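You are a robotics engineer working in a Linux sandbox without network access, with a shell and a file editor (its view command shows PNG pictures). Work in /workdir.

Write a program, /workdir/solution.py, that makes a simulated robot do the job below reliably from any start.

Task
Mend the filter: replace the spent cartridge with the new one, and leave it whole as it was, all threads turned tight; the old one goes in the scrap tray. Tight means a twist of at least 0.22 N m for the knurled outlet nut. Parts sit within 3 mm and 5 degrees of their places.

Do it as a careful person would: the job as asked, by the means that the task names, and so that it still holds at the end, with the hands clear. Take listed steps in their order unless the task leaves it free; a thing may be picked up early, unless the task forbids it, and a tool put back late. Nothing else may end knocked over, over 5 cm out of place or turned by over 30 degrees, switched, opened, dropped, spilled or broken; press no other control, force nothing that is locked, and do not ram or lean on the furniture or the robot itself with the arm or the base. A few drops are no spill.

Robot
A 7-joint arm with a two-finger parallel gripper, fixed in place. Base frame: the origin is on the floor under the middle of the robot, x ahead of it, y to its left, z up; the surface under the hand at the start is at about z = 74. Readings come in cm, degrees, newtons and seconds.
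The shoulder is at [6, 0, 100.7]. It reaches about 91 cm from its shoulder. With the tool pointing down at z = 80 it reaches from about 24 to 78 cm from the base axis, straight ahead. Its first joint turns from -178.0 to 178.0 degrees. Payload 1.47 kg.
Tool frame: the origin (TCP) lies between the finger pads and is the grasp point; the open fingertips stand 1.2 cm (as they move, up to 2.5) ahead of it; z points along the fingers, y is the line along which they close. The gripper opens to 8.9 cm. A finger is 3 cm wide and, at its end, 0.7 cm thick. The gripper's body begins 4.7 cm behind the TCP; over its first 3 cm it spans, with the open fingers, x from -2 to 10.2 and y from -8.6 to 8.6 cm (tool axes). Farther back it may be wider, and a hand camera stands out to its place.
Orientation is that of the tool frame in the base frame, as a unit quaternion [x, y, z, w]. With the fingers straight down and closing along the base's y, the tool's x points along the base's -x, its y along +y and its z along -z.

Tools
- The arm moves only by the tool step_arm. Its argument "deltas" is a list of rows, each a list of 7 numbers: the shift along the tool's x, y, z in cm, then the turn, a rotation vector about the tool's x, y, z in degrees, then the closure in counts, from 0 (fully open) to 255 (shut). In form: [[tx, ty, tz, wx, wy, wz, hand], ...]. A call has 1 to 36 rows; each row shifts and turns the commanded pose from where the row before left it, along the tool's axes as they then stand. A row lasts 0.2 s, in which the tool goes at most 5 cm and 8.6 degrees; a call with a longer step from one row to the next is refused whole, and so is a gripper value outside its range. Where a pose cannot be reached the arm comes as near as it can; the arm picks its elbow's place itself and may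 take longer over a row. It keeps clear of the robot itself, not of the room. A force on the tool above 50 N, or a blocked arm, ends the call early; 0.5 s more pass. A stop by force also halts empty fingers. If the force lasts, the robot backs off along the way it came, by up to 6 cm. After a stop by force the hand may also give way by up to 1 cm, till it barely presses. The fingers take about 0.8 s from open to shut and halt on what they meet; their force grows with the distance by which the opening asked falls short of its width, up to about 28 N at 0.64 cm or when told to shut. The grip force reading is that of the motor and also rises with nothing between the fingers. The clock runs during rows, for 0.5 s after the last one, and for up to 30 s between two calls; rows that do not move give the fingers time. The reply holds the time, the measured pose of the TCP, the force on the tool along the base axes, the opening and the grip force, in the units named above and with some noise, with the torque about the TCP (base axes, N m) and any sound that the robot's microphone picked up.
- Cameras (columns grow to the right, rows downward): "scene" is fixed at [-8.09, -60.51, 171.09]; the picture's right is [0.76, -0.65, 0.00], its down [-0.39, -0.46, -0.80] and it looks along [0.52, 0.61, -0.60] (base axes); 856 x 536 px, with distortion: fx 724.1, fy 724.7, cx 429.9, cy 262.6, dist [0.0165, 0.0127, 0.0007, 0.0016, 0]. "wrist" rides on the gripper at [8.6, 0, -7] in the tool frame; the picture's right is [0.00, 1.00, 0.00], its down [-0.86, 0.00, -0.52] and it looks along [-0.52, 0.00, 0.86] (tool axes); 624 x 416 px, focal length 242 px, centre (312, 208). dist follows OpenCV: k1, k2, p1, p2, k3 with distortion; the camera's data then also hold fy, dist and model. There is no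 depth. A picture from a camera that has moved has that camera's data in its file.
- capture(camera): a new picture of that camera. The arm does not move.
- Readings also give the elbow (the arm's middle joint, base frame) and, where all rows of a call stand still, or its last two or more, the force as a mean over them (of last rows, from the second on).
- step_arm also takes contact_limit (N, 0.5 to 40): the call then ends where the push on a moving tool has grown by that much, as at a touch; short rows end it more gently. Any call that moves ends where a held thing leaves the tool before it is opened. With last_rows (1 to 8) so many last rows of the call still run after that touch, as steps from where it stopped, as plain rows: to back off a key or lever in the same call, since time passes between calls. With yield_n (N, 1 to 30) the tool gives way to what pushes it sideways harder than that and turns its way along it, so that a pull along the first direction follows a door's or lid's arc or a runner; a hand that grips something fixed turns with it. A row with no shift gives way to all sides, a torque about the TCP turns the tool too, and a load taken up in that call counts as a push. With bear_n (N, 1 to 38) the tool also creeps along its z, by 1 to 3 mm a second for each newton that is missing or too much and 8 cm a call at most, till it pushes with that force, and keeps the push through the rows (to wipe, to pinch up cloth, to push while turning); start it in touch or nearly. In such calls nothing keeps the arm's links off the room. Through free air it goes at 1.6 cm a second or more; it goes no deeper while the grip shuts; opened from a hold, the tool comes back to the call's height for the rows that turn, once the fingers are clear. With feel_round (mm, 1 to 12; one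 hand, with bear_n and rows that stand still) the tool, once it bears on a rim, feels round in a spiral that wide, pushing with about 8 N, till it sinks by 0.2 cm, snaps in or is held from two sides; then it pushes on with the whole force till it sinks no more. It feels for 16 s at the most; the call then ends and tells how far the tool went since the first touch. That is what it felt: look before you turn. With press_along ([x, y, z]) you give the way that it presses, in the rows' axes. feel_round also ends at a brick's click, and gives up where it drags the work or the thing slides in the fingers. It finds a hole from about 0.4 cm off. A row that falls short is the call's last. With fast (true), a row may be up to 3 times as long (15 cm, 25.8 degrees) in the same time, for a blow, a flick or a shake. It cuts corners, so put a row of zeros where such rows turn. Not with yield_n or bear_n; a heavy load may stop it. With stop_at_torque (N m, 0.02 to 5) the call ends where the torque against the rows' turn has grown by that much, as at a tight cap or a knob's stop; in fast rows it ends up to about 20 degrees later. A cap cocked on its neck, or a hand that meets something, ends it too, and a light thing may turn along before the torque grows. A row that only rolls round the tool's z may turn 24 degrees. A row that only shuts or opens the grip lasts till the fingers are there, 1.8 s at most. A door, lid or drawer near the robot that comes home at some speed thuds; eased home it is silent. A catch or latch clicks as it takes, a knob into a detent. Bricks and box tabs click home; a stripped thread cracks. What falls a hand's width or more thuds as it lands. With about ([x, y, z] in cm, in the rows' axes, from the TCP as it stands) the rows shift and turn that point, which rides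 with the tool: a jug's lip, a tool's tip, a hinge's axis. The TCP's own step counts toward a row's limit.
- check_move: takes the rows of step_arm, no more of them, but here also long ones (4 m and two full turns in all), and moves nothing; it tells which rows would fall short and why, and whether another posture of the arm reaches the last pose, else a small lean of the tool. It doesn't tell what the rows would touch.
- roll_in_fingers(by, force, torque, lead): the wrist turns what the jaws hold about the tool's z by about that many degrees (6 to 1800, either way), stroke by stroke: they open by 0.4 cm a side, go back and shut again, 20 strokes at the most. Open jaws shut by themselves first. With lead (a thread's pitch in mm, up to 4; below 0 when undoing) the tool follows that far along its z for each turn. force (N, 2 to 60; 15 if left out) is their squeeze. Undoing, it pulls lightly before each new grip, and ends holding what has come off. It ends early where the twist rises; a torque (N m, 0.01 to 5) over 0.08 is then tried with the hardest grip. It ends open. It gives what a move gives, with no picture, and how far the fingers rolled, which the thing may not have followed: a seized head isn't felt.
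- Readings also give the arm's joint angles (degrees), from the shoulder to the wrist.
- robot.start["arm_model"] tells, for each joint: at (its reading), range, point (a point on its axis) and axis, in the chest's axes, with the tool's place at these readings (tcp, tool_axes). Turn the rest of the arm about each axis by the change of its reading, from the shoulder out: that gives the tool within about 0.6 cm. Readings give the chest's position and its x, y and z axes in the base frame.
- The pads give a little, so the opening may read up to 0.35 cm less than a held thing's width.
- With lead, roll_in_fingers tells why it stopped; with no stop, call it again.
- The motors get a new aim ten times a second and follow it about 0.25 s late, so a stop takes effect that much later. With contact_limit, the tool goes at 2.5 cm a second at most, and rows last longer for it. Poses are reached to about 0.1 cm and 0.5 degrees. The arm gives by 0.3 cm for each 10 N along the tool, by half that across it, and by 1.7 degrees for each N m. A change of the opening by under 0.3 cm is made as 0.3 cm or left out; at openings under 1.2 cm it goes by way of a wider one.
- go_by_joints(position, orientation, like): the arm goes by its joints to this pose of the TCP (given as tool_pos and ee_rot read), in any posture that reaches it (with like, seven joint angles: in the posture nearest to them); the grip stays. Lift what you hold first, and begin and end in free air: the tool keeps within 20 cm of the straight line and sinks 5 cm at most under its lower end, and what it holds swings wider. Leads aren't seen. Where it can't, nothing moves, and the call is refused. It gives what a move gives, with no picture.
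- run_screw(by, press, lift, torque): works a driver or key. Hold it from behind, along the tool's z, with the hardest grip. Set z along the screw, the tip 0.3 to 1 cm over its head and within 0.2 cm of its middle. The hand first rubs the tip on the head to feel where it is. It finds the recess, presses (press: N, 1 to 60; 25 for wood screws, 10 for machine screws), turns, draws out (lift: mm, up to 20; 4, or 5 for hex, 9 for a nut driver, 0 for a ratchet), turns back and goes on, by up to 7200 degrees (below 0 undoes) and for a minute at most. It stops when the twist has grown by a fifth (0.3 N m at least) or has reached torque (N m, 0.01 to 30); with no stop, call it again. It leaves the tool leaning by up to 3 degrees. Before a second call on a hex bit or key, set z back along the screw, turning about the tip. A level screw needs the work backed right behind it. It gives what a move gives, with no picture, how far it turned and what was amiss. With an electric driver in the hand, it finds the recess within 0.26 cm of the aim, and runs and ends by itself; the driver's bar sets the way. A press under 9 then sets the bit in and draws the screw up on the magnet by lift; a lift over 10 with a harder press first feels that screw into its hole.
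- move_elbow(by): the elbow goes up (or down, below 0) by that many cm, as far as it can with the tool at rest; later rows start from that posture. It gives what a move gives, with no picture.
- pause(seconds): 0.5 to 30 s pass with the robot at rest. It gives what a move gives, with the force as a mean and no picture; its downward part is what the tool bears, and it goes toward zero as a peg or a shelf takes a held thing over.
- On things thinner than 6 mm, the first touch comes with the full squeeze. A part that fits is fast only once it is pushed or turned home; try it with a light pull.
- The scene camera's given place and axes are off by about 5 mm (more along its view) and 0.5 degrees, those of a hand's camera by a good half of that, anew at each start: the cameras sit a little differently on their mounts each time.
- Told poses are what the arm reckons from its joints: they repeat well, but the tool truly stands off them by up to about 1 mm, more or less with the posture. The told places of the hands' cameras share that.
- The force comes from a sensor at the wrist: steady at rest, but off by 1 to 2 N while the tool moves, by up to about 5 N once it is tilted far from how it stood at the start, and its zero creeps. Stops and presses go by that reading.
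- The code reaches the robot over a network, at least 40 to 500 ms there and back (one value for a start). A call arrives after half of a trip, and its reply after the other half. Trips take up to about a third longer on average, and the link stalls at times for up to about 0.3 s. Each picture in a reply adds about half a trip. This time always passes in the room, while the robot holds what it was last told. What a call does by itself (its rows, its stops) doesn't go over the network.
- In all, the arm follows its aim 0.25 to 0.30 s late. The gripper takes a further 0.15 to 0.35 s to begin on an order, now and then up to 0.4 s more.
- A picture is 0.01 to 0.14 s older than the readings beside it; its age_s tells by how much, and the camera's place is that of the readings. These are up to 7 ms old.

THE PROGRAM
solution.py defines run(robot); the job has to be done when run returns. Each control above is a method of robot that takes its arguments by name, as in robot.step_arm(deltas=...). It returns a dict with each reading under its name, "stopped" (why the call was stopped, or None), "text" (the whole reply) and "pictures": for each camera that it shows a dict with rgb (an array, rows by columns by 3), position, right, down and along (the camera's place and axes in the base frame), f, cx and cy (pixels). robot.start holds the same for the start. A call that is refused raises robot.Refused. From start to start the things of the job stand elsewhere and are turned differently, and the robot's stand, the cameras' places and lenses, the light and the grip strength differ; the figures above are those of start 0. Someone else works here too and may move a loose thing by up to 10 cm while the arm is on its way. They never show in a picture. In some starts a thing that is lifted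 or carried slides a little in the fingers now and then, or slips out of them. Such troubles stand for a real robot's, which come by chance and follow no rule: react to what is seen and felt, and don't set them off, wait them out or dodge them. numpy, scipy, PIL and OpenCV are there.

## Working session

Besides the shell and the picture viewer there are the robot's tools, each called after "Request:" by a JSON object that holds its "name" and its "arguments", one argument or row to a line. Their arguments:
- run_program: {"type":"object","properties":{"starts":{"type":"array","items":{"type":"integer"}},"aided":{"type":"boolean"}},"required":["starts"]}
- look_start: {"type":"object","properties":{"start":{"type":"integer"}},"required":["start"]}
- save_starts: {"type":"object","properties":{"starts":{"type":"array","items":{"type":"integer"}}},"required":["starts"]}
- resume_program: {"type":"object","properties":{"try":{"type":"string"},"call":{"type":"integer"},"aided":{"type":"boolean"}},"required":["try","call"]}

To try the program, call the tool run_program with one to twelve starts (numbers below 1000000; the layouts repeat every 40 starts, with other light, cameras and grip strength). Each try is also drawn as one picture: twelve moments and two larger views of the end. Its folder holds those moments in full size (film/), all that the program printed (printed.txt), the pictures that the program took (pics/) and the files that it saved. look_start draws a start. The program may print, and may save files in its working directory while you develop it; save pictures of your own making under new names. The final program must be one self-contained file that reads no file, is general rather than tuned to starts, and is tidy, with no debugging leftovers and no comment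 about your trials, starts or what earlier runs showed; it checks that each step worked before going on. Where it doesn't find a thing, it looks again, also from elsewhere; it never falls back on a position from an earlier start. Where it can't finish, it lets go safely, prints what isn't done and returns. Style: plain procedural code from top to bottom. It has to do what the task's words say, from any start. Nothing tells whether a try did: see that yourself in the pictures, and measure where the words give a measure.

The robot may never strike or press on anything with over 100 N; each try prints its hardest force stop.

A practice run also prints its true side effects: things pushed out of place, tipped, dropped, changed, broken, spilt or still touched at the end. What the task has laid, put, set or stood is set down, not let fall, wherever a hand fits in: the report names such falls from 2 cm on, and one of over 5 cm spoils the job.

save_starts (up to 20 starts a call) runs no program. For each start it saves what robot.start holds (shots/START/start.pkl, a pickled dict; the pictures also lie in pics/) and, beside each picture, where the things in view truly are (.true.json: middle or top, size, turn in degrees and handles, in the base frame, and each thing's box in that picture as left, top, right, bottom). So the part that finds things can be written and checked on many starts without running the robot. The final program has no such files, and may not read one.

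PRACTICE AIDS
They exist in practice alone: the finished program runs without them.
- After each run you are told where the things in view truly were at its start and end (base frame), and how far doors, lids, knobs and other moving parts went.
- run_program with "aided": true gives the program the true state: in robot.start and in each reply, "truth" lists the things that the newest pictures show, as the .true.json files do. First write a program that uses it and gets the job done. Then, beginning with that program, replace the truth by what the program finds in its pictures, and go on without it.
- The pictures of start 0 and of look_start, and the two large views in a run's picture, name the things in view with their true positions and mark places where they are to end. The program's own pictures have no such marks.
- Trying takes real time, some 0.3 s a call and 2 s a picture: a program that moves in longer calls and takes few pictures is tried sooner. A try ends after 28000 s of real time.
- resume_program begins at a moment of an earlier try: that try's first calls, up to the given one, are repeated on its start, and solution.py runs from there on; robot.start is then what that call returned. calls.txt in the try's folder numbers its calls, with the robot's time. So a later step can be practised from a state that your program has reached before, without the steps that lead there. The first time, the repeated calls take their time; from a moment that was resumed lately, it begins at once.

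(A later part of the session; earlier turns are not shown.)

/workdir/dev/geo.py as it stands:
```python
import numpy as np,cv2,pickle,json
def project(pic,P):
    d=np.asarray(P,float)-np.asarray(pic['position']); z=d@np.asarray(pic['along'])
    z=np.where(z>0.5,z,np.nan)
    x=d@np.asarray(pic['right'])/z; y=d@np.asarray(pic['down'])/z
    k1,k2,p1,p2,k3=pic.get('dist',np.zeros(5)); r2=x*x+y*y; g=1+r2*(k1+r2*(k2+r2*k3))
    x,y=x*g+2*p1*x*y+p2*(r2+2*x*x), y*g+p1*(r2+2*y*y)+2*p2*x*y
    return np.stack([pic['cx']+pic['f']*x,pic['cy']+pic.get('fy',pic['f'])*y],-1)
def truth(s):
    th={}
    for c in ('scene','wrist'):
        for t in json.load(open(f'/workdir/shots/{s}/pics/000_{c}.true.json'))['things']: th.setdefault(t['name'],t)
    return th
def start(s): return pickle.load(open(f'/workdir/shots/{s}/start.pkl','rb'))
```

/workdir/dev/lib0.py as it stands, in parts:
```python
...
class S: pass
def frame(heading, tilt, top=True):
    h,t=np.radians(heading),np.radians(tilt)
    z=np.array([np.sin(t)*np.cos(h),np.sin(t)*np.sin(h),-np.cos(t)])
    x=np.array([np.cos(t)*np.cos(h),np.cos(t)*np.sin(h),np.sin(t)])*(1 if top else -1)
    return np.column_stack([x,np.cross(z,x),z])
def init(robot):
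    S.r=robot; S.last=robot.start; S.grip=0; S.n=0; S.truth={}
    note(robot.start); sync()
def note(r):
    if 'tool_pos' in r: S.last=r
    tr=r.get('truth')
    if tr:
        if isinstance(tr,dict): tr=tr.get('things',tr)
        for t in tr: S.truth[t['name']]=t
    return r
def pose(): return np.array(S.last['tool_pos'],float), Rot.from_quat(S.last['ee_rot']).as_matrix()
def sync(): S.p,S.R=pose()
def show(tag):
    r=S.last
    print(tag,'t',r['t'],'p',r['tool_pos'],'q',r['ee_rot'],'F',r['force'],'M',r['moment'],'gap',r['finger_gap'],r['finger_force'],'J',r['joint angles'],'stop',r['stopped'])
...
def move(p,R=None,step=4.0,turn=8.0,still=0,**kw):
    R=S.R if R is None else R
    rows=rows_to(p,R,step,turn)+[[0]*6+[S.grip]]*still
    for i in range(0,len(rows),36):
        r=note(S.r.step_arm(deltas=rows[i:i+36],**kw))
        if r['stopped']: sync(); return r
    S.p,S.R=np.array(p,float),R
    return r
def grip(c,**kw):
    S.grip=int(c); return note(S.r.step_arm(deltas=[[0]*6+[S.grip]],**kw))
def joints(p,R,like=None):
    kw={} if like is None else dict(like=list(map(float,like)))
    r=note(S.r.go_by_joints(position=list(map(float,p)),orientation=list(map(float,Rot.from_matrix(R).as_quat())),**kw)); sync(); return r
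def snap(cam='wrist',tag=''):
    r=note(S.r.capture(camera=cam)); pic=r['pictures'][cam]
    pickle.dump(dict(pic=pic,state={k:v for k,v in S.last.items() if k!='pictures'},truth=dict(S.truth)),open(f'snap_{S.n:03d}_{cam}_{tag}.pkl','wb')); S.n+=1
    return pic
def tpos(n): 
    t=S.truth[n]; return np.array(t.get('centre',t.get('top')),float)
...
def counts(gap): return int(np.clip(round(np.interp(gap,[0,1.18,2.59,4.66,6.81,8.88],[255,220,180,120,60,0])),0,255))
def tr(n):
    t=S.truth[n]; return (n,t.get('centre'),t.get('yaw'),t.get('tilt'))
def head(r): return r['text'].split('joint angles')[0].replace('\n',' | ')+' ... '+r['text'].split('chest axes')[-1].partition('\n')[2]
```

View /workdir/pics/a.png

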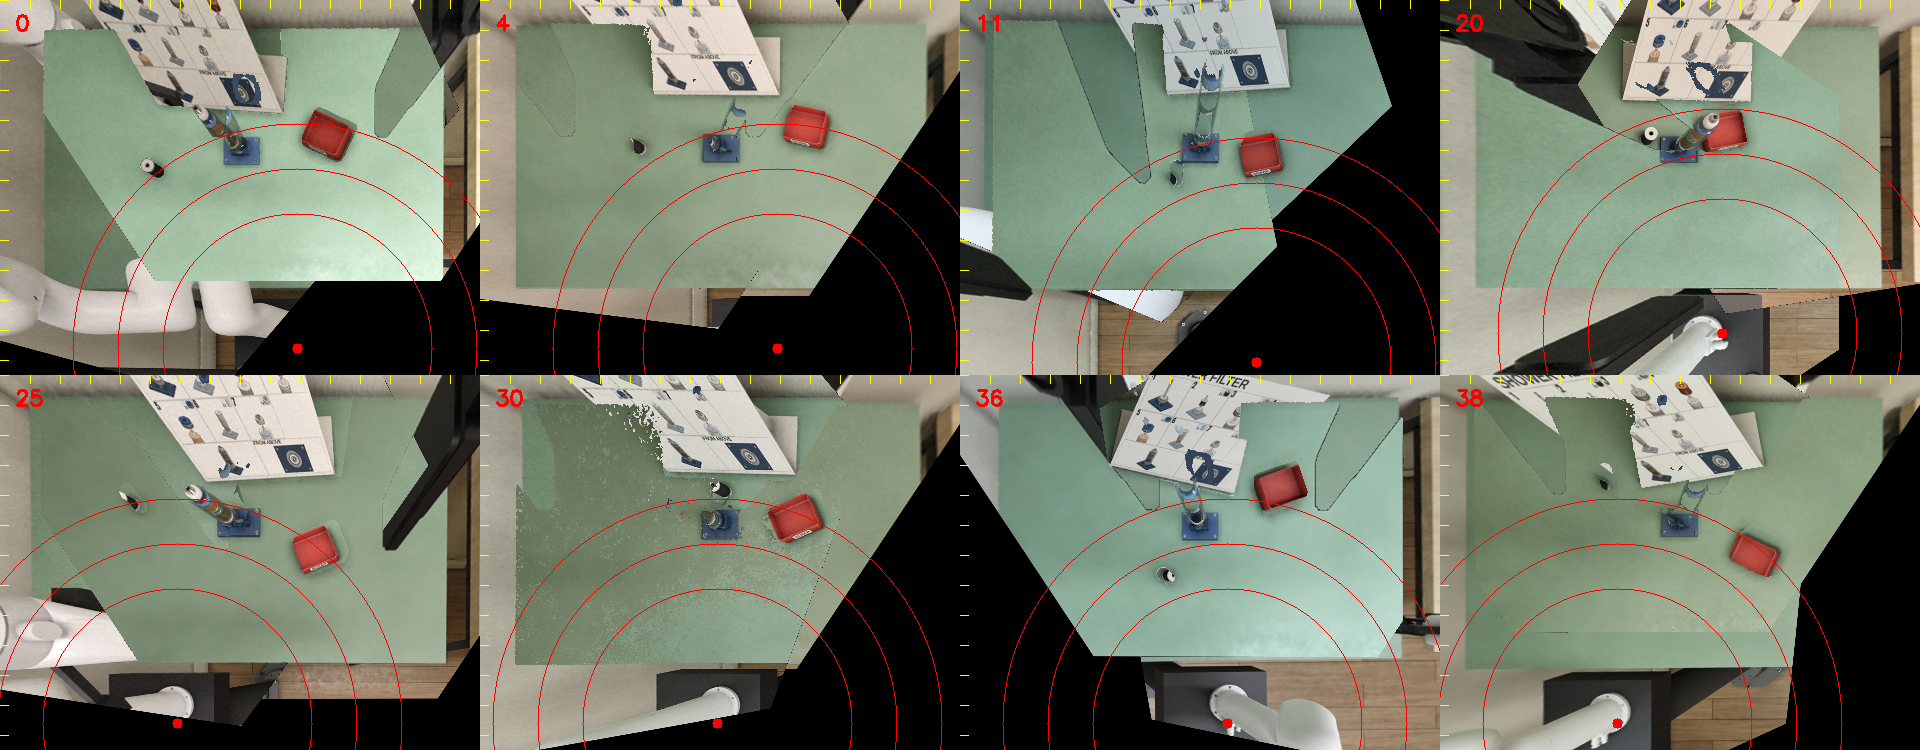

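```bash
cd /workdir/dev; cat > kin.py <<'E'
import numpy as np
from scipy.spatial.transform import Rotation as Rot
from scipy.optimize import least_squares
from geo import start
from lib0 import frame
d=start(0); M=d['arm_model']; CH=np.array(d['chest position'])
def fk(q):
    R=np.eye(3); t=np.zeros(3); pts=[];ax=[]
    for a,at,p,w in zip(q,M['at'],M['point'],M['axis']):
        p=np.array(p); w=np.array(w)/np.linalg.norm(w)
        pts.append(R@p+t+CH); ax.append(R@w)
        Q=Rot.from_rotvec(w*np.radians(a-at)).as_matrix()
        t=t+R@(p-Q@p); R=R@Q
    return R@np.array(M['tcp'])+t+CH, R@np.array(M['tool_axes']).T, np.array(pts), np.array(ax)
def ik(p,R,q0):
    def f(q):
        P,Q,_,_=fk(q); return np.r_[P-p,Rot.from_matrix(Q@R.T).as_rotvec()*30,0.001*(q-q0)]
    r=least_squares(f,q0,bounds=np.array(M['range']).T); return r.x,np.linalg.norm(r.fun[:6])
if __name__=='__main__':
    print(fk(np.zeros(7)))
    for tilt in (30,40,51):
      for r in (40,45,50,55,60,65,70,80):
        for z in (76.5,90,102):
            q,e=ik(np.array([6+r,0,z]),frame(0,tilt),np.array([0,20,0,120,0,-20,0.]))
            print(tilt,r,z,np.round(q[[1,3,5]]),round(e,2),np.round(fk(q)[2][[3,5]][:,[0,2]]).ravel(),end=' | ')
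        print()
E
python3 kin.py
```

```text
(array([ -4.078,   0.003, 188.953]), array([[-1., -0.,  0.],
       [ 0., -1., -0.],
       [ 0., -0.,  1.]]), array([[  6.01 ,   0.01 , 100.72 ],
       [  6.01 ,   0.01 , 100.72 ],
       [  6.009,   0.014, 130.015],
       [ 11.258,   0.011, 130.02 ],
       [  3.508,   0.011, 164.27 ],
       [  3.508,   0.011, 164.27 ],
       [ -4.087,   0.005, 173.973]]), array([[ 0.,  0.,  1.],
       [ 0.,  1.,  0.],
       [-0., -0.,  1.],
       [-0.,  1.,  0.],
       [ 0., -0.,  1.],
       [ 0.,  1.,  0.],
       [ 0., -0.,  1.]]))
30 40 76.5 [ 13. 164. -28.] 0.0 [ 18. 128.  27.  94.] | 30 40 90 [-22. 164.   8.] 0.0 [ -0. 130.  27. 108.] | 30 40 102 [-36. 152.  34.] 0.0 [ -7. 127.  27. 120.] | 
30 45 76.5 [ 18. 155. -23.] 0.0 [ 20. 127.  32.  94.] | 30 45 90 [-11. 155.   7.] 0.0 [  5. 130.  32. 108.] | 30 45 102 [-25. 144.  31.] 0.0 [ -2. 129.  32. 120.] | 
30 50 76.5 [ 22. 145. -17.] 0.0 [ 22. 126.  37.  94.] | 30 50 90 [ -2. 145.   7.] 0.0 [ 10. 130.  37. 108.] | 30 50 102 [-15. 135.  29.] 0.0 [  4. 130.  37. 120.] | 
30 55 76.5 [ 27. 135. -12.] 0.0 [ 24. 124.  42.  94.] | 30 55 90 [  6. 135.   9.] 0.0 [ 14. 129.  42. 108.] | 30 55 102 [ -5. 126.  29.] 0.0 [  9. 130.  42. 120.] | 
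30 60 76.5 [ 33. 124.  -7.] 0.0 [ 26. 122.  47.  94.] | 30 60 90 [ 14. 124.  12.] 0.0 [ 18. 128.  47. 108.] | 30 60 102 [  4. 115.  31.] 0.0 [ 13. 130.  47. 120.] | 
30 65 76.5 [ 39. 112.  -1.] 0.0 [ 29. 120.  52.  94.] | 30 65 90 [ 22. 112.  16.] 0.0 [ 22. 126.  52. 108.] | 30 65 102 [ 14. 103.  33.] 0.0 [ 18. 128.  52. 120.] | 
30 70 76.5 [46. 98.  6.] 0.0 [ 31. 117.  57.  94.] | 30 70 90 [31. 98. 21.] 0.0 [ 26. 123.  57. 108.] | 30 70 102 [23. 89. 38.] 0.0 [ 22. 126.  57. 120.] | 
30 80 76.5 [66. 61. 24.] 0.0 [ 35. 108.  67.  94.] | 30 80 90 [53. 60. 37.] 0.0 [ 33. 114.  67. 108.] | 30 80 102 [52. 43. 55.] 0.0 [ 32. 115.  67. 120.] | 
40 40 76.5 [ 23. 166. -50.] 0.0 [ 22. 126.  24.  91.] | 40 40 90 [-20. 171. -10.] 0.0 [  1. 130.  24. 104.] | 40 40 102 [-41. 161.  20.] 0.0 [ -9. 126.  24. 116.] | 
40 45 76.5 [ 25. 158. -43.] 0.0 [ 23. 125.  29.  91.] | 40 45 90 [-10. 161. -12.] 0.0 [  6. 130.  29. 104.] | 40 45 102 [-28. 153.  16.] 0.0 [ -3. 129.  29. 116.] | 
40 50 76.5 [ 28. 148. -36.] 0.0 [ 24. 124.  34.  91.] | 40 50 90 [ -1. 152. -11.] 0.0 [ 11. 130.  34. 104.] | 40 50 102 [-17. 144.  13.] 0.0 [  2. 130.  34. 116.] | 
40 55 76.5 [ 32. 139. -30.] 0.0 [ 26. 123.  39.  91.] | 40 55 90 [  7. 141.  -8.] 0.0 [ 15. 129.  39. 104.] | 40 55 102 [ -8. 135.  13.] 0.0 [  7. 130.  39. 116.] | 
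40 60 76.5 [ 36. 128. -24.] 0.0 [ 27. 121.  44.  91.] | 40 60 90 [ 15. 131.  -5.] 0.0 [ 18. 128.  44. 104.] | 40 60 102 [  2. 124.  14.] 0.0 [ 12. 130.  44. 116.] | 
40 65 76.5 [ 41. 117. -18.] 0.0 [ 29. 119.  49.  91.] | 40 65 90 [ 22. 119.  -1.] 0.0 [ 22. 126.  49. 104.] | 40 65 102 [ 11. 113.  16.] 0.0 [ 17. 129.  49. 116.] | 
40 70 76.5 [ 47. 104. -11.] 0.0 [ 31. 117.  54.  91.] | 40 70 90 [ 30. 107.   3.] 0.0 [ 25. 124.  54. 104.] | 40 70 102 [ 20. 100.  20.] 0.0 [ 21. 127.  54. 116.] | 
40 80 76.5 [63. 71.  5.] 0.0 [ 35. 109.  64.  91.] | 40 80 90 [48. 75. 17.] 0.0 [ 31. 116.  64. 104.] | 40 80 102 [41. 66. 32.] 0.0 [ 29. 119.  64. 116.] | 
51 40 76.5 [ 38. 165. -74.] 0.0 [ 28. 121.  22.  86.] | 51 40 90 [-12. 176. -35.] 0.0 [  5. 130.  22. 100.] | 51 40 102 [-43. 169.   3.] 0.0 [-10. 126.  22. 112.] | 
51 45 76.5 [ 36. 157. -65.] 0.0 [ 28. 121.  27.  86.] | 51 45 90 [ -3. 166. -34.] 0.0 [ 10. 130.  27. 100.] | 51 45 102 [-29. 161.  -3.] 0.0 [ -4. 129.  27. 112.] | 
51 50 76.5 [ 37. 149. -57.] 0.0 [ 28. 121.  32.  86.] | 51 50 90 [  5. 156. -32.] 0.0 [ 14. 130.  32. 100.] | 51 50 102 [-17. 152.  -6.] 0.0 [  2. 130.  32. 112.] | 
51 55 76.5 [ 39. 140. -50.] 0.0 [ 29. 120.  37.  86.] | 51 55 90 [ 11. 146. -29.] 0.0 [ 17. 128.  37. 100.] | 51 55 102 [ -7. 143.  -6.] 0.0 [  7. 130.  37. 112.] | 
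51 60 76.5 [ 42. 130. -43.] 0.0 [ 30. 119.  42.  86.] | 51 60 90 [ 18. 136. -25.] 0.0 [ 20. 127.  42. 100.] | 51 60 102 [  2. 133.  -5.] 0.0 [ 12. 130.  42. 112.] | 
51 65 76.5 [ 46. 119. -36.] 0.0 [ 31. 117.  47.  86.] | 51 65 90 [ 25. 125. -20.] 0.0 [ 23. 125.  47. 100.] | 51 65 102 [ 10. 122.  -3.] 0.0 [ 16. 129.  47. 112.] | 
51 70 76.5 [ 51. 107. -29.] 0.0 [ 32. 115.  52.  86.] | 51 70 90 [ 31. 113. -15.] 0.0 [ 26. 123.  52. 100.] | 51 70 102 [ 19. 110.   1.] 0.0 [ 20. 127.  52. 112.] | 
51 80 76.5 [ 65.  77. -13.] 0.0 [ 35. 108.  62.  86.] | 51 80 90 [48. 84. -2.] 0.0 [ 31. 117.  62. 100.] | 51 80 102 [38. 80. 11.] 0.0 [ 28. 121.  62. 112.] | 
```

```bash
cd /workdir/dev; cat > e4.py <<'E'
TILT=47; AHEAD=0.7
H={'pleated ring':1.7,'mineral ring':2.2,'mesh ring':1.3,'spent cartridge':3.6,'new cartridge':3.6,'filter housing':10.2,'knurled outlet nut':2.3}
SEAT={'pleated ring':85.7,'mineral ring':83.5,'mesh ring':82.2,'spent cartridge':78.6,'new cartridge':78.6,'filter housing':77.9,'knurled outlet nut':88.1}
UP={'pleated ring':3.0,'mineral ring':3.0,'mesh ring':2.95,'spent cartridge':3.6,'new cartridge':3.6,'filter housing':9.2}
def az(p): return np.degrees(np.arctan2(p[1],p[0]-6))
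def gold(xy,z):
    h=az(xy); return np.array([xy[0]-AHEAD*np.cos(np.radians(h)),xy[1]-AHEAD*np.sin(np.radians(h)),z]),frame(h,TILT)
def fine(p,R,tol=0.05,n=4):
    move(p,R)
    for i in range(n):
        e=np.asarray(p)-pose()[0]
        if np.linalg.norm(e[:2])<tol: break
        move(S.p+0.7*e)
def lg(tag,n):
    r=S.last; print(tag,r['t'],r['tool_pos'],'F',r['force'],'gap',r['finger_gap'],r['finger_force'],r['stopped'],tr(n), r['text'].split('chest axes')[-1].partition('\n')[2].replace('\n',' | '), r.get('sound',''))
def take(n,xy,foot,top,live=False):
    w=5.5 if 'housing' in n else 4.1
    S.grip=counts(w+2)
    move(*gold(xy,top+UP[n])); 
    move(*gold(xy,max(foot+H[n]+4.5,foot+UP[n]+3))); snap(tag='over_'+n[:5])
    if live:
        if np.linalg.norm(tpos(n)[:2]-xy)>0.5: print('MOVED',n,xy,tr(n))
        xy=tpos(n)[:2]; move(*gold(xy,S.p[2]))
    fine(*gold(xy,foot+UP[n])); snap(tag='at_'+n[:5])
    grip(255); snap(tag='grip_'+n[:5]); lg('grip',n)
    move(*gold(xy,foot+UP[n]+1),step=0.5,contact_limit=25); lg('lift1',n)
    move(*gold(xy,top+UP[n]),step=1.5,contact_limit=25); snap(tag='up_'+n[:5]); lg('lift',n)
def put(n,xy,foot,top,rod=False):
    w=5.5 if 'housing' in n else 4.1
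    move(*gold(xy,top+UP[n])); snap(tag='carry_'+n[:5]); lg('carried',n)
    if rod:
        fine(*gold(xy,89.8+UP[n])); snap(tag='align_'+n[:5]); lg('aligned',n)
        r=move(*gold(xy,foot+UP[n]+0.6),step=0.5,contact_limit=5); lg('slid',n)
    else: move(*gold(xy,foot+UP[n]+0.8))
    r=move(*gold(xy,foot+UP[n]-0.3),step=0.1,contact_limit=3); snap(tag='down_'+n[:5]); lg('down',n)
    grip(counts(w+2)); snap(tag='free_'+n[:5]); lg('freed',n)
    move(*gold(xy,max(top+UP[n],foot+H[n]+4)))
def run(robot):
    init(robot); snap('scene'); NUT='knurled outlet nut'
    F=tpos('filter housing')[:2]; h=az(F)
    new=tpos('new cartridge')[:2]; tray=tpos('scrap tray')[:2]
    spots=[]
    for a in (-10,10,-22,22,-34,34,0,-46,46):
        p=np.array([6+48*np.cos(np.radians(h+a)),48*np.sin(np.radians(h+a))])
        if np.linalg.norm(p-new)>11 and np.linalg.norm(p-tray)>14 and all(np.linalg.norm(p-q)>8 for q in spots): spots.append(p)
    print(spots)
    park=dict(zip([NUT,'pleated ring','mineral ring','mesh ring'],spots)); 
    park['filter housing']=np.array([6+62*np.cos(np.radians(h+40)),62*np.sin(np.radians(h+40))])
    u=np.array([np.cos(np.radians(h)),np.sin(np.radians(h))])
    joints([*(F-10*u),102],frame(h,0,True),like=[h,0,0,100,0,70,0]); show('j')
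    S.grip=counts(5.5)
    move([*F,95]); snap(tag='nut0')
    fine([*F,90.8],S.R)
    r=note(robot.roll_in_fingers(by=-1800,force=25,torque=0.8,lead=-1.5)); print(head(r))
    for i in range(4):
        if r['finger_force']>5: break
        r=note(robot.roll_in_fingers(by=-720,force=25,lead=-1.5)); print(head(r))
    sync(); S.grip=255
    move(S.p+[0,0,3],step=1); snap(tag='nutup'); lg('nutup',NUT); show('nutup')
    dz=pose()[0][2]-tpos(NUT)[2]
    joints([*(F-10*u),100],frame(h,0,True),like=[h,0,0,100,0,70,0])
    move([*park[NUT],95],frame(az(park[NUT]),0)); move([*park[NUT],75.15+dz+0.8]); move([*park[NUT],75.15+dz-0.4],step=0.1,contact_limit=3); lg('nut down',NUT)
    grip(counts(5.5)); snap(tag='nutfree'); move([*park[NUT],95]); move(*gold(F-8*u,100))
    order=['filter housing','pleated ring','mineral ring','mesh ring']
    for n in order:
        take(n,F,SEAT[n],90.5); put(n,park[n],74,90.5)
    take('spent cartridge',F,78.6,90.5); tray=tpos('scrap tray')[:2]; put('spent cartridge',tray,74.4,90.5)
    snap('scene')
    take('new cartridge',tpos('new cartridge')[:2],74,90.5,True); put('new cartridge',F,78.6,90.5,True)
    for n in order[::-1]:
        take(n,park[n],74,90.5,True); put(n,F,SEAT[n],90.5,True)
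    move(*gold(park[NUT],95)); move(*gold(park[NUT],81)); snap(tag='nutlook'); P=tpos(NUT)[:2]
    move([*P,90],frame(az(P),0)); S.grip=counts(5.5); move([*P,80]); snap(tag='nutover'); fine([*P,76.7],S.R); grip(255); lg('nut grip',NUT)
    move([*P,95]); snap(tag='nutheld'); move([*F,95],frame(h,0)); fine([*F,92.5],S.R); snap(tag='nutalign'); lg('nut over',NUT)
    move([*F,91],step=0.1,contact_limit=3); snap(tag='nuttouch'); lg('nut touch',NUT)
    for i in range(4):
        r=note(robot.roll_in_fingers(by=900,force=15,torque=0.35,lead=1.5)); print(head(r)); snap(tag='screw'); lg('screwed',NUT)
        if r['stopped']: break
    sync(); S.grip=counts(6); move(S.p+[0,0,8]); snap('scene')
E
cat lib0.py e4.py > ../solution.py
```

```text
(no output)
```

Request:
{"name": "run_program", "arguments": {
  "starts": [7],
  "aided": true
}}

```text
start 7: the program ran to its end; ended at 797 s after 264 calls; force stops 0; side effects: filter spent was dropped, not set down; picture: runs/007_start7/film.png
truly, at the start (base frame, cm): new cartridge middle [68.3, 12.1, 75.8], turned -18.0 degrees; mesh ring middle [66.0, -1.0, 82.8], turned -90.0 degrees; mineral ring middle [66.0, -1.0, 84.6], turned -90.0 degrees; pleated ring middle [66.0, -1.0, 86.5], turned -90.0 degrees; filter housing middle [66.0, -1.0, 83.0], turned -90.0 degrees; knurled outlet nut middle [66.0, -1.0, 89.3], turned -90.0 degrees; spent cartridge middle [66.0, -1.0, 80.4], turned -90.0 degrees; scrap tray top [60.7, -21.5, 74.4], turned -65.0 degrees; scrap tray middle [60.7, -21.5, 75.5], turned -65.0 degrees
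truly, at the end (base frame, cm): new cartridge middle [66.1, -1.0, 80.4], turned -30.0 degrees; mesh ring middle [65.9, -1.0, 82.8], turned -93.0 degrees; mineral ring middle [66.1, -1.0, 84.6], turned -90.0 degrees; pleated ring middle [65.9, -0.9, 86.5], turned -91.0 degrees; filter housing middle [58.3, 47.0, 76.7], turned -29.0 degrees; knurled outlet nut middle [66.0, -1.0, 89.2], turned -87.0 degrees; spent cartridge middle [78.0, -34.2, 75.8], turned -95.0 degrees; scrap tray top [59.7, -22.3, 74.4], turned -68.0 degrees; shower filter leaflet middle [89.3, -4.8, 87.3], turned -90.0 degrees; scrap tray middle [59.7, -22.3, 75.5], turned -68.0 degrees
 as much as was asked; the commanded pose now lies on the row's line, as far along as the tool got ('filter housing', [58.3, 47.0, 76.7], -29.0, 90) stopped in row 4: the force on the tool changed by as much as was asked; the commanded pose now lies on the row's line, as far along as the tool got 
freed 582.5 [65.35, -1.0, 91.94] F [0.6, 0.8, -0.1] gap 7.47 0.1 None ('filter housing', [58.3, 47.0, 76.7], -29.0, 90)  
nut grip 601.2 [53.11, -9.07, 76.67] F [-0.2, 0.4, 0.1] gap 3.44 27.6 None ('knurled outlet nut', [53.1, -9.0, 75.2], -96.0, 0)  
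nut over 608.1 [66.01, -0.97, 92.46] F [-0.1, 0.4, 0.1] gap 3.44 28.3 None ('knurled outlet nut', [66.0, -0.9, 90.9], -86.0, 0)  
nut touch 611.3 [66.01, -1.0, 91.71] F [-0.2, 0.5, 0.3] gap 3.44 27.7 stopped in row 8: the force on the tool changed by as much as was asked; the commanded pose now lies on the row's line, as far along as the tool got ('knurled outlet nut', [66.0, -1.0, 90.1], -86.0, 0) stopped in row 8: the force on the tool changed by as much as was asked; the commanded pose now lies on the row's line, as far along as the tool got 
t: 677.9 | tool_pos: [65.95, -1.0, 91.41] | ee_rot: [1.0, -0.011, -0.001, 0.002] | force: [0.0, 0.5, 0.2] | mean force: [-0.11, 0.25, 0.14] | moment: [-0.06, 0.0, -0.01] | finger_gap: 5.11 | finger_force: 0.0 |  ... fingers rolled: 900.0
strokes: 7
screwed 677.9 [65.95, -1.0, 91.41] F [0.0, 0.5, 0.2] gap 5.11 0.0 None ('knurled outlet nut', [66.0, -1.0, 89.8], 95.0, 0) fingers rolled: 900.0 | strokes: 7 
t: 745.6 | tool_pos: [65.99, -0.99, 91.06] | ee_rot: [1.0, -0.011, 0.0, 0.003] | force: [0.1, 0.0, 0.3] | mean force: [-0.03, 0.22, 0.22] | moment: [0.01, 0.0, -0.01] | finger_gap: 5.11 | finger_force: 0.0 |  ... fingers rolled: 900.0
strokes: 7
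screwed 745.6 [65.99, -0.99, 91.06] F [0.1, 0.0, 0.3] gap 5.11 0.0 None ('knurled outlet nut', [66.0, -1.0, 89.4], -85.0, 0) fingers rolled: 900.0 | strokes: 7 
t: 793.7 | tool_pos: [66.04, -0.97, 90.9] | ee_rot: [0.98, -0.201, -0.004, 0.005] | force: [-0.4, 0.4, 0.3] | mean force: [0.07, 0.38, 0.17] | moment: [-0.05, -0.06, 0.0] | finger_gap: 5.07 | finger_force: 0.1 |  ... fingers rolled: 362.0
strokes: 6
stopped: the twist at the wrist rose to the torque asked for
screwed 793.7 [66.04, -0.97, 90.9] F [-0.4, 0.4, 0.3] gap 5.07 0.1 the twist at the wrist rose to the torque asked for ('knurled outlet nut', [66.0, -1.0, 89.2], -87.0, 0) fingers rolled: 362.0 | strokes: 6 | stopped: the twist at the wrist rose to the torque asked for
```

```bash
cd /workdir/runs/007_start7; cut -c1-330 printed.txt | grep -v '^strokes'
```

```text
[array([53.125, -9.122]), array([53.403,  7.546]), array([50.798, 17.237]), array([ 45.341, -27.501]), array([46.236, 26.174]), array([53.993, -0.8  ]), array([ 38.764, -35.079]), array([39.914, 33.968])]
j t 4.2 p [56.04, -0.83, 101.93] q [1.0, -0.008, 0.001, 0.0] F [-0.3, -0.1, 0.2] M [0.01, -0.04, -0.01] gap 8.88 0.1 J [-11.8, 4.3, 11.3, 103.3, -0.9, 72.4, 0.7] stop None
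t: 81.7 | tool_pos: [65.99, -0.98, 91.17] | ee_rot: [0.011, 1.0, -0.004, -0.001] | force: [-0.4, 0.1, 0.1] | mean force: [-0.3, 0.12, 0.17] | moment: [-0.01, -0.05, -0.01] | finger_gap: 5.14 | finger_force: 0.0 |  ... fingers rolled: -900.0
t: 147.9 | tool_pos: [66.08, -1.02, 91.48] | ee_rot: [0.094, 0.996, 0.0, 0.001] | force: [-0.1, 0.2, 0.1] | mean force: [-0.07, 0.23, 0.13] | moment: [-0.03, 0.0, 0.0] | finger_gap: 5.14 | finger_force: 0.1 |  ... fingers rolled: -710.0
t: 210.8 | tool_pos: [65.94, -0.98, 92.31] | ee_rot: [0.097, 0.995, -0.003, -0.002] | force: [-0.2, 0.2, -0.3] | moment: [-0.03, -0.03, -0.01] | finger_gap: 3.44 | finger_force: 28.0 |  ... fingers rolled: -720.0
stopped: it has come off its thread and is still held
nutup 212.4 [65.92, -0.92, 95.29] F [-0.1, 0.2, -0.3] gap 3.44 28.1 None ('knurled outlet nut', [66.0, -0.9, 93.7], 79.0, 0)  
nutup t 212.4 p [65.92, -0.92, 95.29] q [0.097, 0.995, -0.003, -0.003] F [-0.1, 0.2, -0.3] M [-0.03, -0.01, -0.01] gap 3.44 28.1 J [-21.6, 28.7, 27.4, 83.7, -13.9, 71.2, -161.4] stop None
nut down 224.3 [53.11, -9.14, 76.71] F [0.2, 0.2, 0.7] gap 3.44 28.0 stopped in row 13: the force on the tool changed by as much as was asked; the commanded pose now lies on the row's line, as far along as the tool got ('knurled outlet nut', [53.1, -9.1, 75.2], -96.0, 0) stopped in row 13: the force on the tool changed by as muc
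grip 238.5 [65.28, -0.98, 87.06] F [0.4, 0.4, -0.2] gap 5.48 27.4 None ('filter housing', [66.0, -1.0, 83.0], -90.0, 0)  
lift1 240.4 [65.31, -0.98, 88.08] F [0.3, 0.5, -1.1] gap 5.48 27.5 None ('filter housing', [66.0, -1.0, 84.0], -90.0, 0)  
lift 246.0 [65.3, -1.38, 99.75] F [0.1, -1.2, 0.5] gap 5.48 27.2 None ('filter housing', [66.0, -1.0, 95.7], -90.0, 0)  
carried 249.7 [54.33, 38.31, 99.64] F [5.9, 0.6, -2.1] gap 5.48 27.9 None ('filter housing', [54.0, 39.4, 95.1], -49.0, 1)  
down 255.2 [53.83, 38.65, 83.19] F [0.2, 0.4, -0.2] gap 5.48 27.7 stopped in row 10: the force on the tool changed by as much as was asked; the commanded pose now lies on the row's line, as far along as the tool got ('filter housing', [54.3, 39.1, 79.1], -50.0, 0) stopped in row 10: the force on the tool changed by as much as wa
freed 257.3 [53.83, 38.66, 83.19] F [0.4, 0.2, -0.6] gap 7.51 0.0 None ('filter housing', [54.3, 39.1, 79.1], -50.0, 0)  
grip 273.2 [65.34, -1.0, 88.73] F [0.5, 0.8, -0.4] gap 4.07 27.7 None ('pleated ring', [66.0, -1.0, 86.6], -90.0, 0)  
lift1 275.4 [65.23, -1.01, 89.77] F [2.9, 1.5, -1.5] gap 4.07 27.7 None ('pleated ring', [65.9, -1.0, 87.6], -90.0, 0)  
lift 278.7 [65.09, -1.07, 93.51] F [0.5, 0.8, -0.2] gap 4.07 28.2 None ('pleated ring', [65.8, -1.1, 91.3], -90.0, 0)  
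carried 282.1 [52.5, 7.6, 93.46] F [0.3, 1.0, -0.6] gap 4.07 27.6 None ('pleated ring', [53.2, 7.5, 91.3], -80.0, 0)  
down 291.1 [52.67, 7.42, 77.01] F [0.7, 0.5, 0.1] gap 4.07 27.3 stopped in row 11: the force on the tool changed by as much as was asked; the commanded pose now lies on the row's line, as far along as the tool got ('pleated ring', [53.3, 7.5, 74.9], -80.0, 0) stopped in row 11: the force on the tool changed by as much as was ask
freed 294.0 [52.65, 7.42, 76.93] F [0.5, 0.7, -0.2] gap 6.07 0.1 None ('pleated ring', [53.3, 7.5, 74.8], -80.0, 0)  
grip 304.1 [65.26, -0.99, 86.36] F [0.5, 0.9, -0.2] gap 4.07 28.0 None ('mineral ring', [66.1, -1.0, 84.6], -90.0, 0)  
lift1 306.1 [65.27, -1.01, 87.36] F [0.7, 0.7, -0.5] gap 4.07 27.5 None ('mineral ring', [66.1, -1.0, 85.6], -90.0, 0)  
lift 309.4 [65.26, -1.05, 93.42] F [0.4, 0.8, -0.5] gap 4.07 27.1 None ('mineral ring', [66.1, -1.0, 91.6], -90.0, 0)  
carried 312.2 [50.17, 16.94, 93.47] F [0.3, 0.1, -1.0] gap 4.07 28.1 None ('mineral ring', [50.9, 17.3, 91.7], -68.0, 0)  
down 317.8 [50.18, 16.98, 76.88] F [0.5, 0.5, 0.0] gap 4.07 28.1 stopped in row 11: the force on the tool changed by as much as was asked; the commanded pose now lies on the row's line, as far along as the tool got ('mineral ring', [50.9, 17.3, 75.1], -68.0, 0) stopped in row 11: the force on the tool changed by as much as was a
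freed 320.0 [50.2, 16.98, 76.88] F [0.4, 0.5, -0.5] gap 6.07 0.1 None ('mineral ring', [50.9, 17.3, 75.1], -68.0, 0)  
grip 332.3 [65.28, -0.95, 85.22] F [0.6, 0.9, -0.1] gap 4.07 27.9 None ('mesh ring', [66.0, -0.9, 82.9], -90.0, 0)  
lift1 334.4 [65.29, -0.96, 86.2] F [0.5, 0.9, -0.6] gap 4.07 27.1 None ('mesh ring', [66.0, -1.0, 83.9], -90.0, 0)  
lift 338.3 [65.28, -0.93, 93.57] F [0.5, 0.8, -0.7] gap 4.07 27.9 None ('mesh ring', [66.0, -0.9, 91.2], -90.0, 0)  
carried 341.7 [44.7, -27.02, 93.55] F [0.6, 1.4, 0.9] gap 4.07 28.0 None ('mesh ring', [45.3, -27.4, 91.2], -124.0, 0)  
down 348.1 [44.83, -27.12, 77.01] F [0.6, 1.0, 0.5] gap 4.07 27.3 stopped in row 11: the force on the tool changed by as much as was asked; the commanded pose now lies on the row's line, as far along as the tool got ('mesh ring', [45.4, -27.5, 74.7], -124.0, 0) stopped in row 11: the force on the tool changed by as much as was a
freed 351.3 [44.82, -27.15, 76.91] F [0.8, 1.0, 0.5] gap 6.07 0.1 None ('mesh ring', [45.4, -27.5, 74.6], -124.0, 0)  
grip 365.2 [65.26, -0.95, 82.15] F [0.4, 0.9, -0.1] gap 4.07 27.9 None ('spent cartridge', [66.0, -1.0, 80.4], -90.0, 0)  
lift1 367.3 [65.28, -1.06, 83.19] F [0.4, 0.7, -0.6] gap 4.07 27.4 None ('spent cartridge', [66.0, -1.0, 81.5], -90.0, 0)  
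lift 372.7 [65.26, -1.04, 94.12] F [0.4, 0.7, -0.8] gap 4.07 27.5 None ('spent cartridge', [66.0, -1.0, 90.0], -89.0, 0)  
carried 374.8 [63.08, -9.61, 94.14] F [0.4, 1.0, -0.3] gap 1.37 2.2 stopped in row 3: the held thing left the tool; the commanded pose is now the measured one ('spent cartridge', [79.5, -35.8, 76.4], -80.0, 20) stopped in row 3: the held thing left the tool; the commanded pose is now the measured one 
down 380.5 [60.04, -21.24, 77.76] F [0.6, 1.0, 0.5] gap 0.0 20.5 None ('spent cartridge', [78.0, -34.2, 75.8], -95.0, 0)  
freed 383.0 [60.04, -21.23, 77.77] F [0.7, 0.9, 0.3] gap 6.1 0.0 None ('spent cartridge', [78.0, -34.2, 75.8], -95.0, 0)  
grip 395.9 [67.59, 11.95, 77.63] F [0.3, 0.9, 0.0] gap 4.07 28.5 None ('new cartridge', [68.3, 12.1, 75.8], -18.0, 0)  
lift1 397.8 [67.57, 11.96, 78.58] F [0.4, 0.8, -0.7] gap 4.07 28.0 None ('new cartridge', [68.3, 12.1, 76.8], -18.0, 0)  
lift 404.9 [67.54, 11.94, 94.06] F [0.6, 0.9, -0.7] gap 4.07 28.0 None ('new cartridge', [68.3, 12.1, 92.2], -18.0, 0)  
carried 407.3 [65.26, -0.99, 94.07] F [0.7, 0.9, -0.4] gap 4.07 28.2 None ('new cartridge', [66.0, -1.0, 92.2], -30.0, 0)  
aligned 409.0 [65.29, -0.97, 93.41] F [0.7, 1.0, -0.3] gap 4.07 27.9 None ('new cartridge', [66.1, -1.0, 91.6], -30.0, 0)  
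slid 415.0 [65.31, -1.0, 82.84] F [-0.9, 1.5, 0.1] gap 4.07 27.6 None ('new cartridge', [66.1, -1.0, 81.0], -30.0, 0)  
down 417.6 [65.31, -1.03, 82.27] F [-0.7, 0.9, 0.4] gap 4.07 28.3 stopped in row 8: the force on the tool changed by as much as was asked; the commanded pose now lies on the row's line, as far along as the tool got ('new cartridge', [66.1, -1.0, 80.4], -30.0, 0) stopped in row 8: the force on the tool changed by as much as was a
freed 419.9 [65.32, -1.0, 82.27] F [0.6, 0.9, 0.1] gap 6.07 0.2 None ('new cartridge', [66.1, -1.0, 80.4], -30.0, 0)  
grip 436.8 [44.79, -27.11, 77.46] F [0.8, 1.3, 0.4] gap 4.07 27.6 None ('mesh ring', [45.4, -27.5, 74.7], -124.0, 0)  
lift1 441.0 [44.9, -26.84, 83.62] F [0.5, 1.1, 0.2] gap 4.07 27.3 None ('mesh ring', [45.5, -27.3, 80.8], -124.0, 0)  
lift 448.1 [44.97, -26.77, 99.08] F [0.6, 1.2, 0.0] gap 4.07 28.0 None ('mesh ring', [45.6, -27.2, 96.3], -123.0, 0)  
carried 451.5 [65.72, -0.96, 98.95] F [0.9, 0.7, -0.4] gap 4.07 27.5 None ('mesh ring', [66.4, -0.9, 96.1], -90.0, 0)  
aligned 456.9 [65.32, -0.97, 92.88] F [0.6, 1.2, -0.3] gap 4.07 27.7 None ('mesh ring', [66.1, -1.0, 90.0], -90.0, 0)  
slid 459.5 [65.46, -0.94, 91.47] F [-1.9, 0.3, -0.8] gap 4.07 27.5 stopped in row 4: the force on the tool changed by as much as was asked; the commanded pose now lies on the row's line, as far along as the tool got ('mesh ring', [66.2, -0.9, 88.6], -90.0, 3) stopped in row 4: the force on the tool changed by as much as was aske
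down 461.0 [65.47, -0.97, 91.42] F [-2.0, 0.2, -0.8] gap 4.07 27.7 stopped in row 3: the force on the tool changed by as much as was asked; the commanded pose now lies on the row's line, as far along as the tool got ('mesh ring', [66.2, -1.0, 88.6], -90.0, 3) stopped in row 3: the force on the tool changed by as much as was aske
freed 463.4 [65.64, -0.96, 91.47] F [0.5, 0.8, -0.1] gap 6.07 0.1 None ('mesh ring', [65.9, -1.0, 82.8], -93.0, 0)  
grip 480.0 [50.24, 17.08, 76.95] F [0.3, 0.7, -0.5] gap 4.07 27.6 None ('mineral ring', [50.9, 17.4, 75.1], -68.0, 0)  
lift1 482.1 [50.37, 17.07, 78.0] F [0.4, 0.8, -1.2] gap 4.07 27.5 None ('mineral ring', [51.0, 17.3, 76.2], -68.0, 0)  
lift 489.2 [50.41, 17.09, 93.52] F [0.3, 0.8, -0.9] gap 4.07 28.0 None ('mineral ring', [51.1, 17.4, 91.7], -68.0, 0)  
carried 492.1 [65.44, -0.9, 93.57] F [0.3, 0.9, -0.4] gap 4.07 27.8 None ('mineral ring', [66.2, -0.9, 91.8], -90.0, 0)  
aligned 495.0 [65.33, -0.98, 92.86] F [0.5, 0.9, -0.6] gap 4.07 27.6 None ('mineral ring', [66.1, -0.9, 91.0], -90.0, 0)  
slid 498.9 [65.41, -0.97, 87.11] F [-3.0, 0.2, 0.2] gap 4.07 27.8 None ('mineral ring', [66.1, -1.0, 85.3], -90.0, 0)  
down 501.7 [65.38, -0.97, 86.44] F [-2.2, -0.1, 0.6] gap 4.07 27.5 stopped in row 9: the force on the tool changed by as much as was asked; the commanded pose now lies on the row's line, as far along as the tool got ('mineral ring', [66.1, -1.0, 84.6], -90.0, 0) stopped in row 9: the force on the tool changed by as much as was a
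freed 504.1 [65.52, -1.0, 86.42] F [0.7, 1.1, -0.2] gap 6.07 0.0 None ('mineral ring', [66.1, -1.0, 84.6], -90.0, 0)  
grip 519.4 [52.63, 7.37, 76.94] F [0.6, 0.6, -0.1] gap 4.07 27.6 None ('pleated ring', [53.3, 7.5, 74.9], -80.0, 0)  
lift1 521.5 [52.77, 7.43, 77.94] F [0.3, 1.0, -0.7] gap 4.07 27.8 None ('pleated ring', [53.5, 7.5, 75.9], -80.0, 0)  
lift 528.6 [52.82, 7.38, 93.4] F [0.5, 0.6, -0.6] gap 4.07 27.7 None ('pleated ring', [53.5, 7.5, 91.3], -80.0, 0)  
carried 531.7 [65.59, -0.98, 93.44] F [0.3, 0.7, -0.5] gap 4.07 27.7 None ('pleated ring', [66.3, -1.0, 91.3], -90.0, 0)  
aligned 535.8 [65.32, -0.97, 92.87] F [0.5, 0.9, -0.3] gap 4.07 27.7 None ('pleated ring', [66.1, -0.9, 90.8], -90.0, 0)  
slid 538.8 [65.37, -0.96, 90.28] F [-0.4, 1.1, 0.2] gap 4.07 27.7 stopped in row 8: the force on the tool changed by as much as was asked; the commanded pose now lies on the row's line, as far along as the tool got ('pleated ring', [66.1, -0.9, 88.2], -90.0, 0) stopped in row 8: the force on the tool changed by as much as was as
down 540.5 [65.38, -0.97, 90.29] F [0.3, 0.8, -0.4] gap 4.07 27.5 stopped in row 4: the force on the tool changed by as much as was asked; the commanded pose now lies on the row's line, as far along as the tool got ('pleated ring', [66.2, -1.0, 88.2], -90.0, 0) stopped in row 4: the force on the tool changed by as much as was as
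freed 542.8 [65.4, -0.97, 90.31] F [0.4, 0.8, -0.2] gap 6.07 0.1 None ('pleated ring', [65.9, -0.9, 86.5], -91.0, 0)  
grip 559.0 [53.72, 38.64, 83.12] F [0.0, 0.2, -0.9] gap 5.48 27.4 None ('filter housing', [54.3, 39.1, 79.1], -50.0, 0)  
lift1 561.1 [53.61, 38.55, 84.2] F [0.2, 0.4, -1.7] gap 5.48 27.7 None ('filter housing', [54.1, 39.0, 80.2], -50.0, 0)  
lift 566.0 [53.65, 38.6, 94.22] F [0.2, 0.5, -0.5] gap 1.29 2.1 stopped in row 8: the held thing left the tool; the commanded pose is now the measured one ('filter housing', [58.3, 47.0, 76.7], -29.0, 90) heard: thud | stopped in row 8: the held thing left the tool; the commanded pose is now the measured one 
carried 570.7 [65.25, -1.06, 99.8] F [0.5, 0.8, 0.0] gap 0.0 19.4 None ('filter housing', [58.3, 47.0, 76.7], -29.0, 90)  
aligned 573.2 [65.29, -1.02, 99.03] F [0.1, 1.5, 0.2] gap 0.0 19.1 None ('filter housing', [58.3, 47.0, 76.7], -29.0, 90)  
slid 578.1 [65.3, -1.09, 91.96] F [-0.7, 0.1, 1.7] gap 0.0 19.5 stopped in row 17: the force on the tool changed by as much as was asked; the commanded pose now lies on the row's line, as far along as the tool got ('filter housing', [58.3, 47.0, 76.7], -29.0, 90) stopped in row 17: the force on the tool changed by as much as was
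down 579.8 [65.36, -1.01, 91.95] F [0.5, 0.8, 0.3] gap 0.0 18.9 stopped in row 4: the force on the tool changed by as much as was asked; the commanded pose now lies on the row's line, as far along as the tool got ('filter housing', [58.3, 47.0, 76.7], -29.0, 90) stopped in row 4: the force on the tool changed by as much as was a
freed 582.5 [65.35, -1.0, 91.94] F [0.6, 0.8, -0.1] gap 7.47 0.1 None ('filter housing', [58.3, 47.0, 76.7], -29.0, 90)  
nut grip 601.2 [53.11, -9.07, 76.67] F [-0.2, 0.4, 0.1] gap 3.44 27.6 None ('knurled outlet nut', [53.1, -9.0, 75.2], -96.0, 0)  
nut over 608.1 [66.01, -0.97, 92.46] F [-0.1, 0.4, 0.1] gap 3.44 28.3 None ('knurled outlet nut', [66.0, -0.9, 90.9], -86.0, 0)  
nut touch 611.3 [66.01, -1.0, 91.71] F [-0.2, 0.5, 0.3] gap 3.44 27.7 stopped in row 8: the force on the tool changed by as much as was asked; the commanded pose now lies on the row's line, as far along as the tool got ('knurled outlet nut', [66.0, -1.0, 90.1], -86.0, 0) stopped in row 8: the force on the tool changed by as much
t: 677.9 | tool_pos: [65.95, -1.0, 91.41] | ee_rot: [1.0, -0.011, -0.001, 0.002] | force: [0.0, 0.5, 0.2] | mean force: [-0.11, 0.25, 0.14] | moment: [-0.06, 0.0, -0.01] | finger_gap: 5.11 | finger_force: 0.0 |  ... fingers rolled: 900.0
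screwed 677.9 [65.95, -1.0, 91.41] F [0.0, 0.5, 0.2] gap 5.11 0.0 None ('knurled outlet nut', [66.0, -1.0, 89.8], 95.0, 0) fingers rolled: 900.0 | strokes: 7 
t: 745.6 | tool_pos: [65.99, -0.99, 91.06] | ee_rot: [1.0, -0.011, 0.0, 0.003] | force: [0.1, 0.0, 0.3] | mean force: [-0.03, 0.22, 0.22] | moment: [0.01, 0.0, -0.01] | finger_gap: 5.11 | finger_force: 0.0 |  ... fingers rolled: 900.0
screwed 745.6 [65.99, -0.99, 91.06] F [0.1, 0.0, 0.3] gap 5.11 0.0 None ('knurled outlet nut', [66.0, -1.0, 89.4], -85.0, 0) fingers rolled: 900.0 | strokes: 7 
t: 793.7 | tool_pos: [66.04, -0.97, 90.9] | ee_rot: [0.98, -0.201, -0.004, 0.005] | force: [-0.4, 0.4, 0.3] | mean force: [0.07, 0.38, 0.17] | moment: [-0.05, -0.06, 0.0] | finger_gap: 5.07 | finger_force: 0.1 |  ... fingers rolled: 362.0
stopped: the twist at the wrist rose to the torque asked for
screwed 793.7 [66.04, -0.97, 90.9] F [-0.4, 0.4, 0.3] gap 5.07 0.1 the twist at the wrist rose to the torque asked for ('knurled outlet nut', [66.0, -1.0, 89.2], -87.0, 0) fingers rolled: 362.0 | strokes: 6 | stopped: the twist at the wrist rose to the torque asked for 
```

View /workdir/runs/007_start7/film.png

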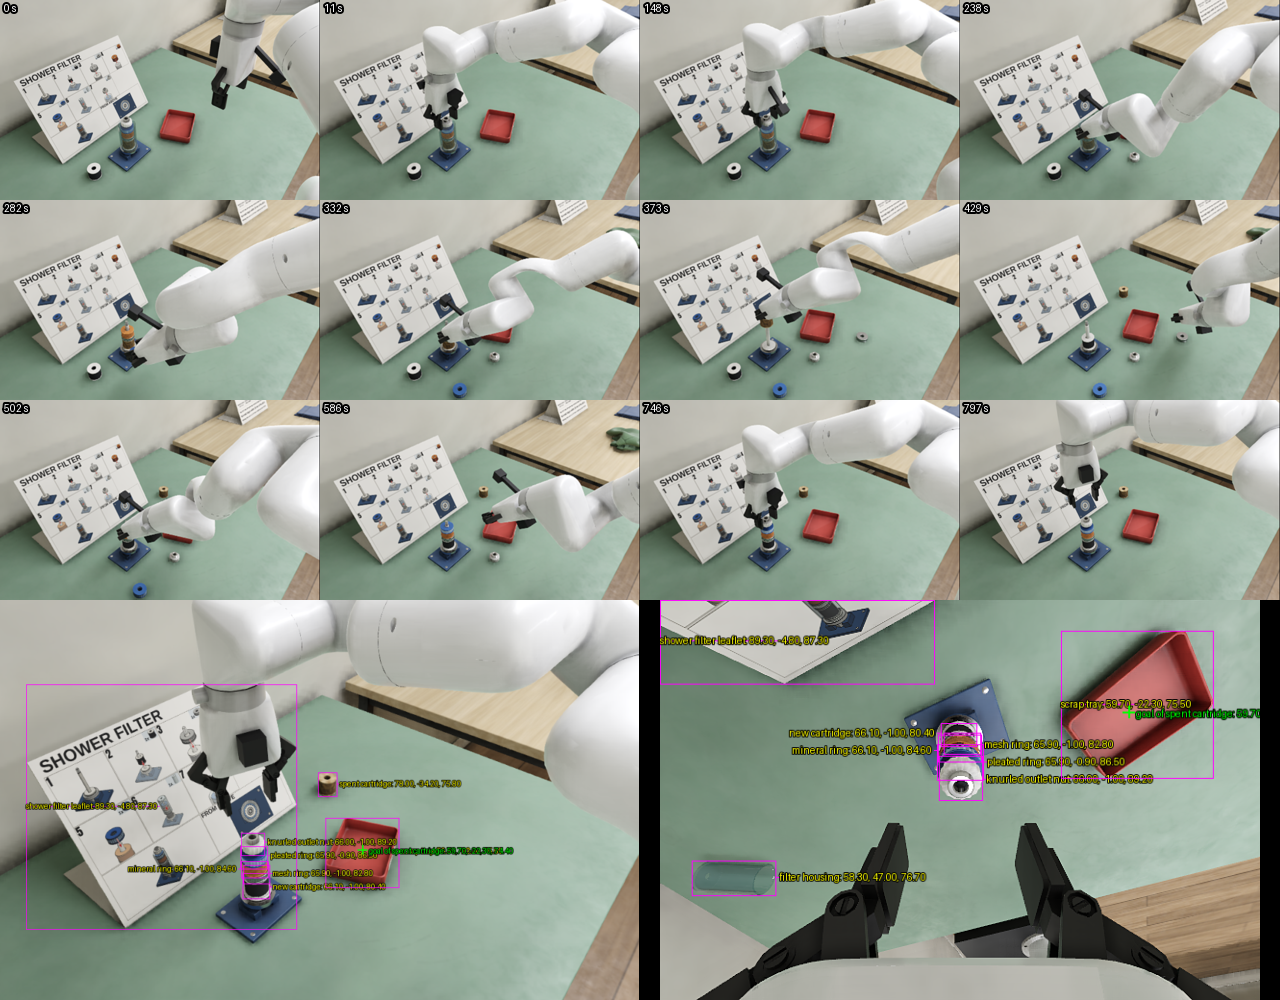

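```bash
cd /workdir/runs/007_start7; ls snap* | tr '\n' ' ' | sed 's/snap_//g; s/.pkl//g; s/wrist_//g'
```

```text
000_scene_ 001_nut0 002_nutup 003_nutfree 004_over_filte 005_at_filte 006_grip_filte 007_up_filte 008_carry_filte 009_down_filte 010_free_filte 011_over_pleat 012_at_pleat 013_grip_pleat 014_up_pleat 015_carry_pleat 016_down_pleat 017_free_pleat 018_over_miner 019_at_miner 020_grip_miner 021_up_miner 022_carry_miner 023_down_miner 024_free_miner 025_over_mesh  026_at_mesh  027_grip_mesh  028_up_mesh  029_carry_mesh  030_down_mesh  031_free_mesh  032_over_spent 033_at_spent 034_grip_spent 035_up_spent 036_carry_spent 037_down_spent 038_free_spent 039_scene_ 040_over_new c 041_at_new c 042_grip_new c 043_up_new c 044_carry_new c 045_align_new c 046_down_new c 047_free_new c 048_over_mesh  049_at_mesh  050_grip_mesh  051_up_mesh  052_carry_mesh  053_align_mesh  054_down_mesh  055_free_mesh  056_over_miner 057_at_miner 058_grip_miner 059_up_miner 060_carry_miner 061_align_miner 062_down_miner 063_free_miner 064_over_pleat 065_at_pleat 066_grip_pleat 067_up_pleat 068_carry_pleat 069_align_pleat 070_down_pleat 071_free_pleat 072_over_filte 073_at_filte 074_grip_filte 075_up_filte 076_carry_filte 077_align_filte 078_down_filte 079_free_filte 080_nutlook 081_nutover 082_nutheld 083_nutalign 084_nuttouch 085_screw 086_screw 087_screw 088_scene_ 
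```

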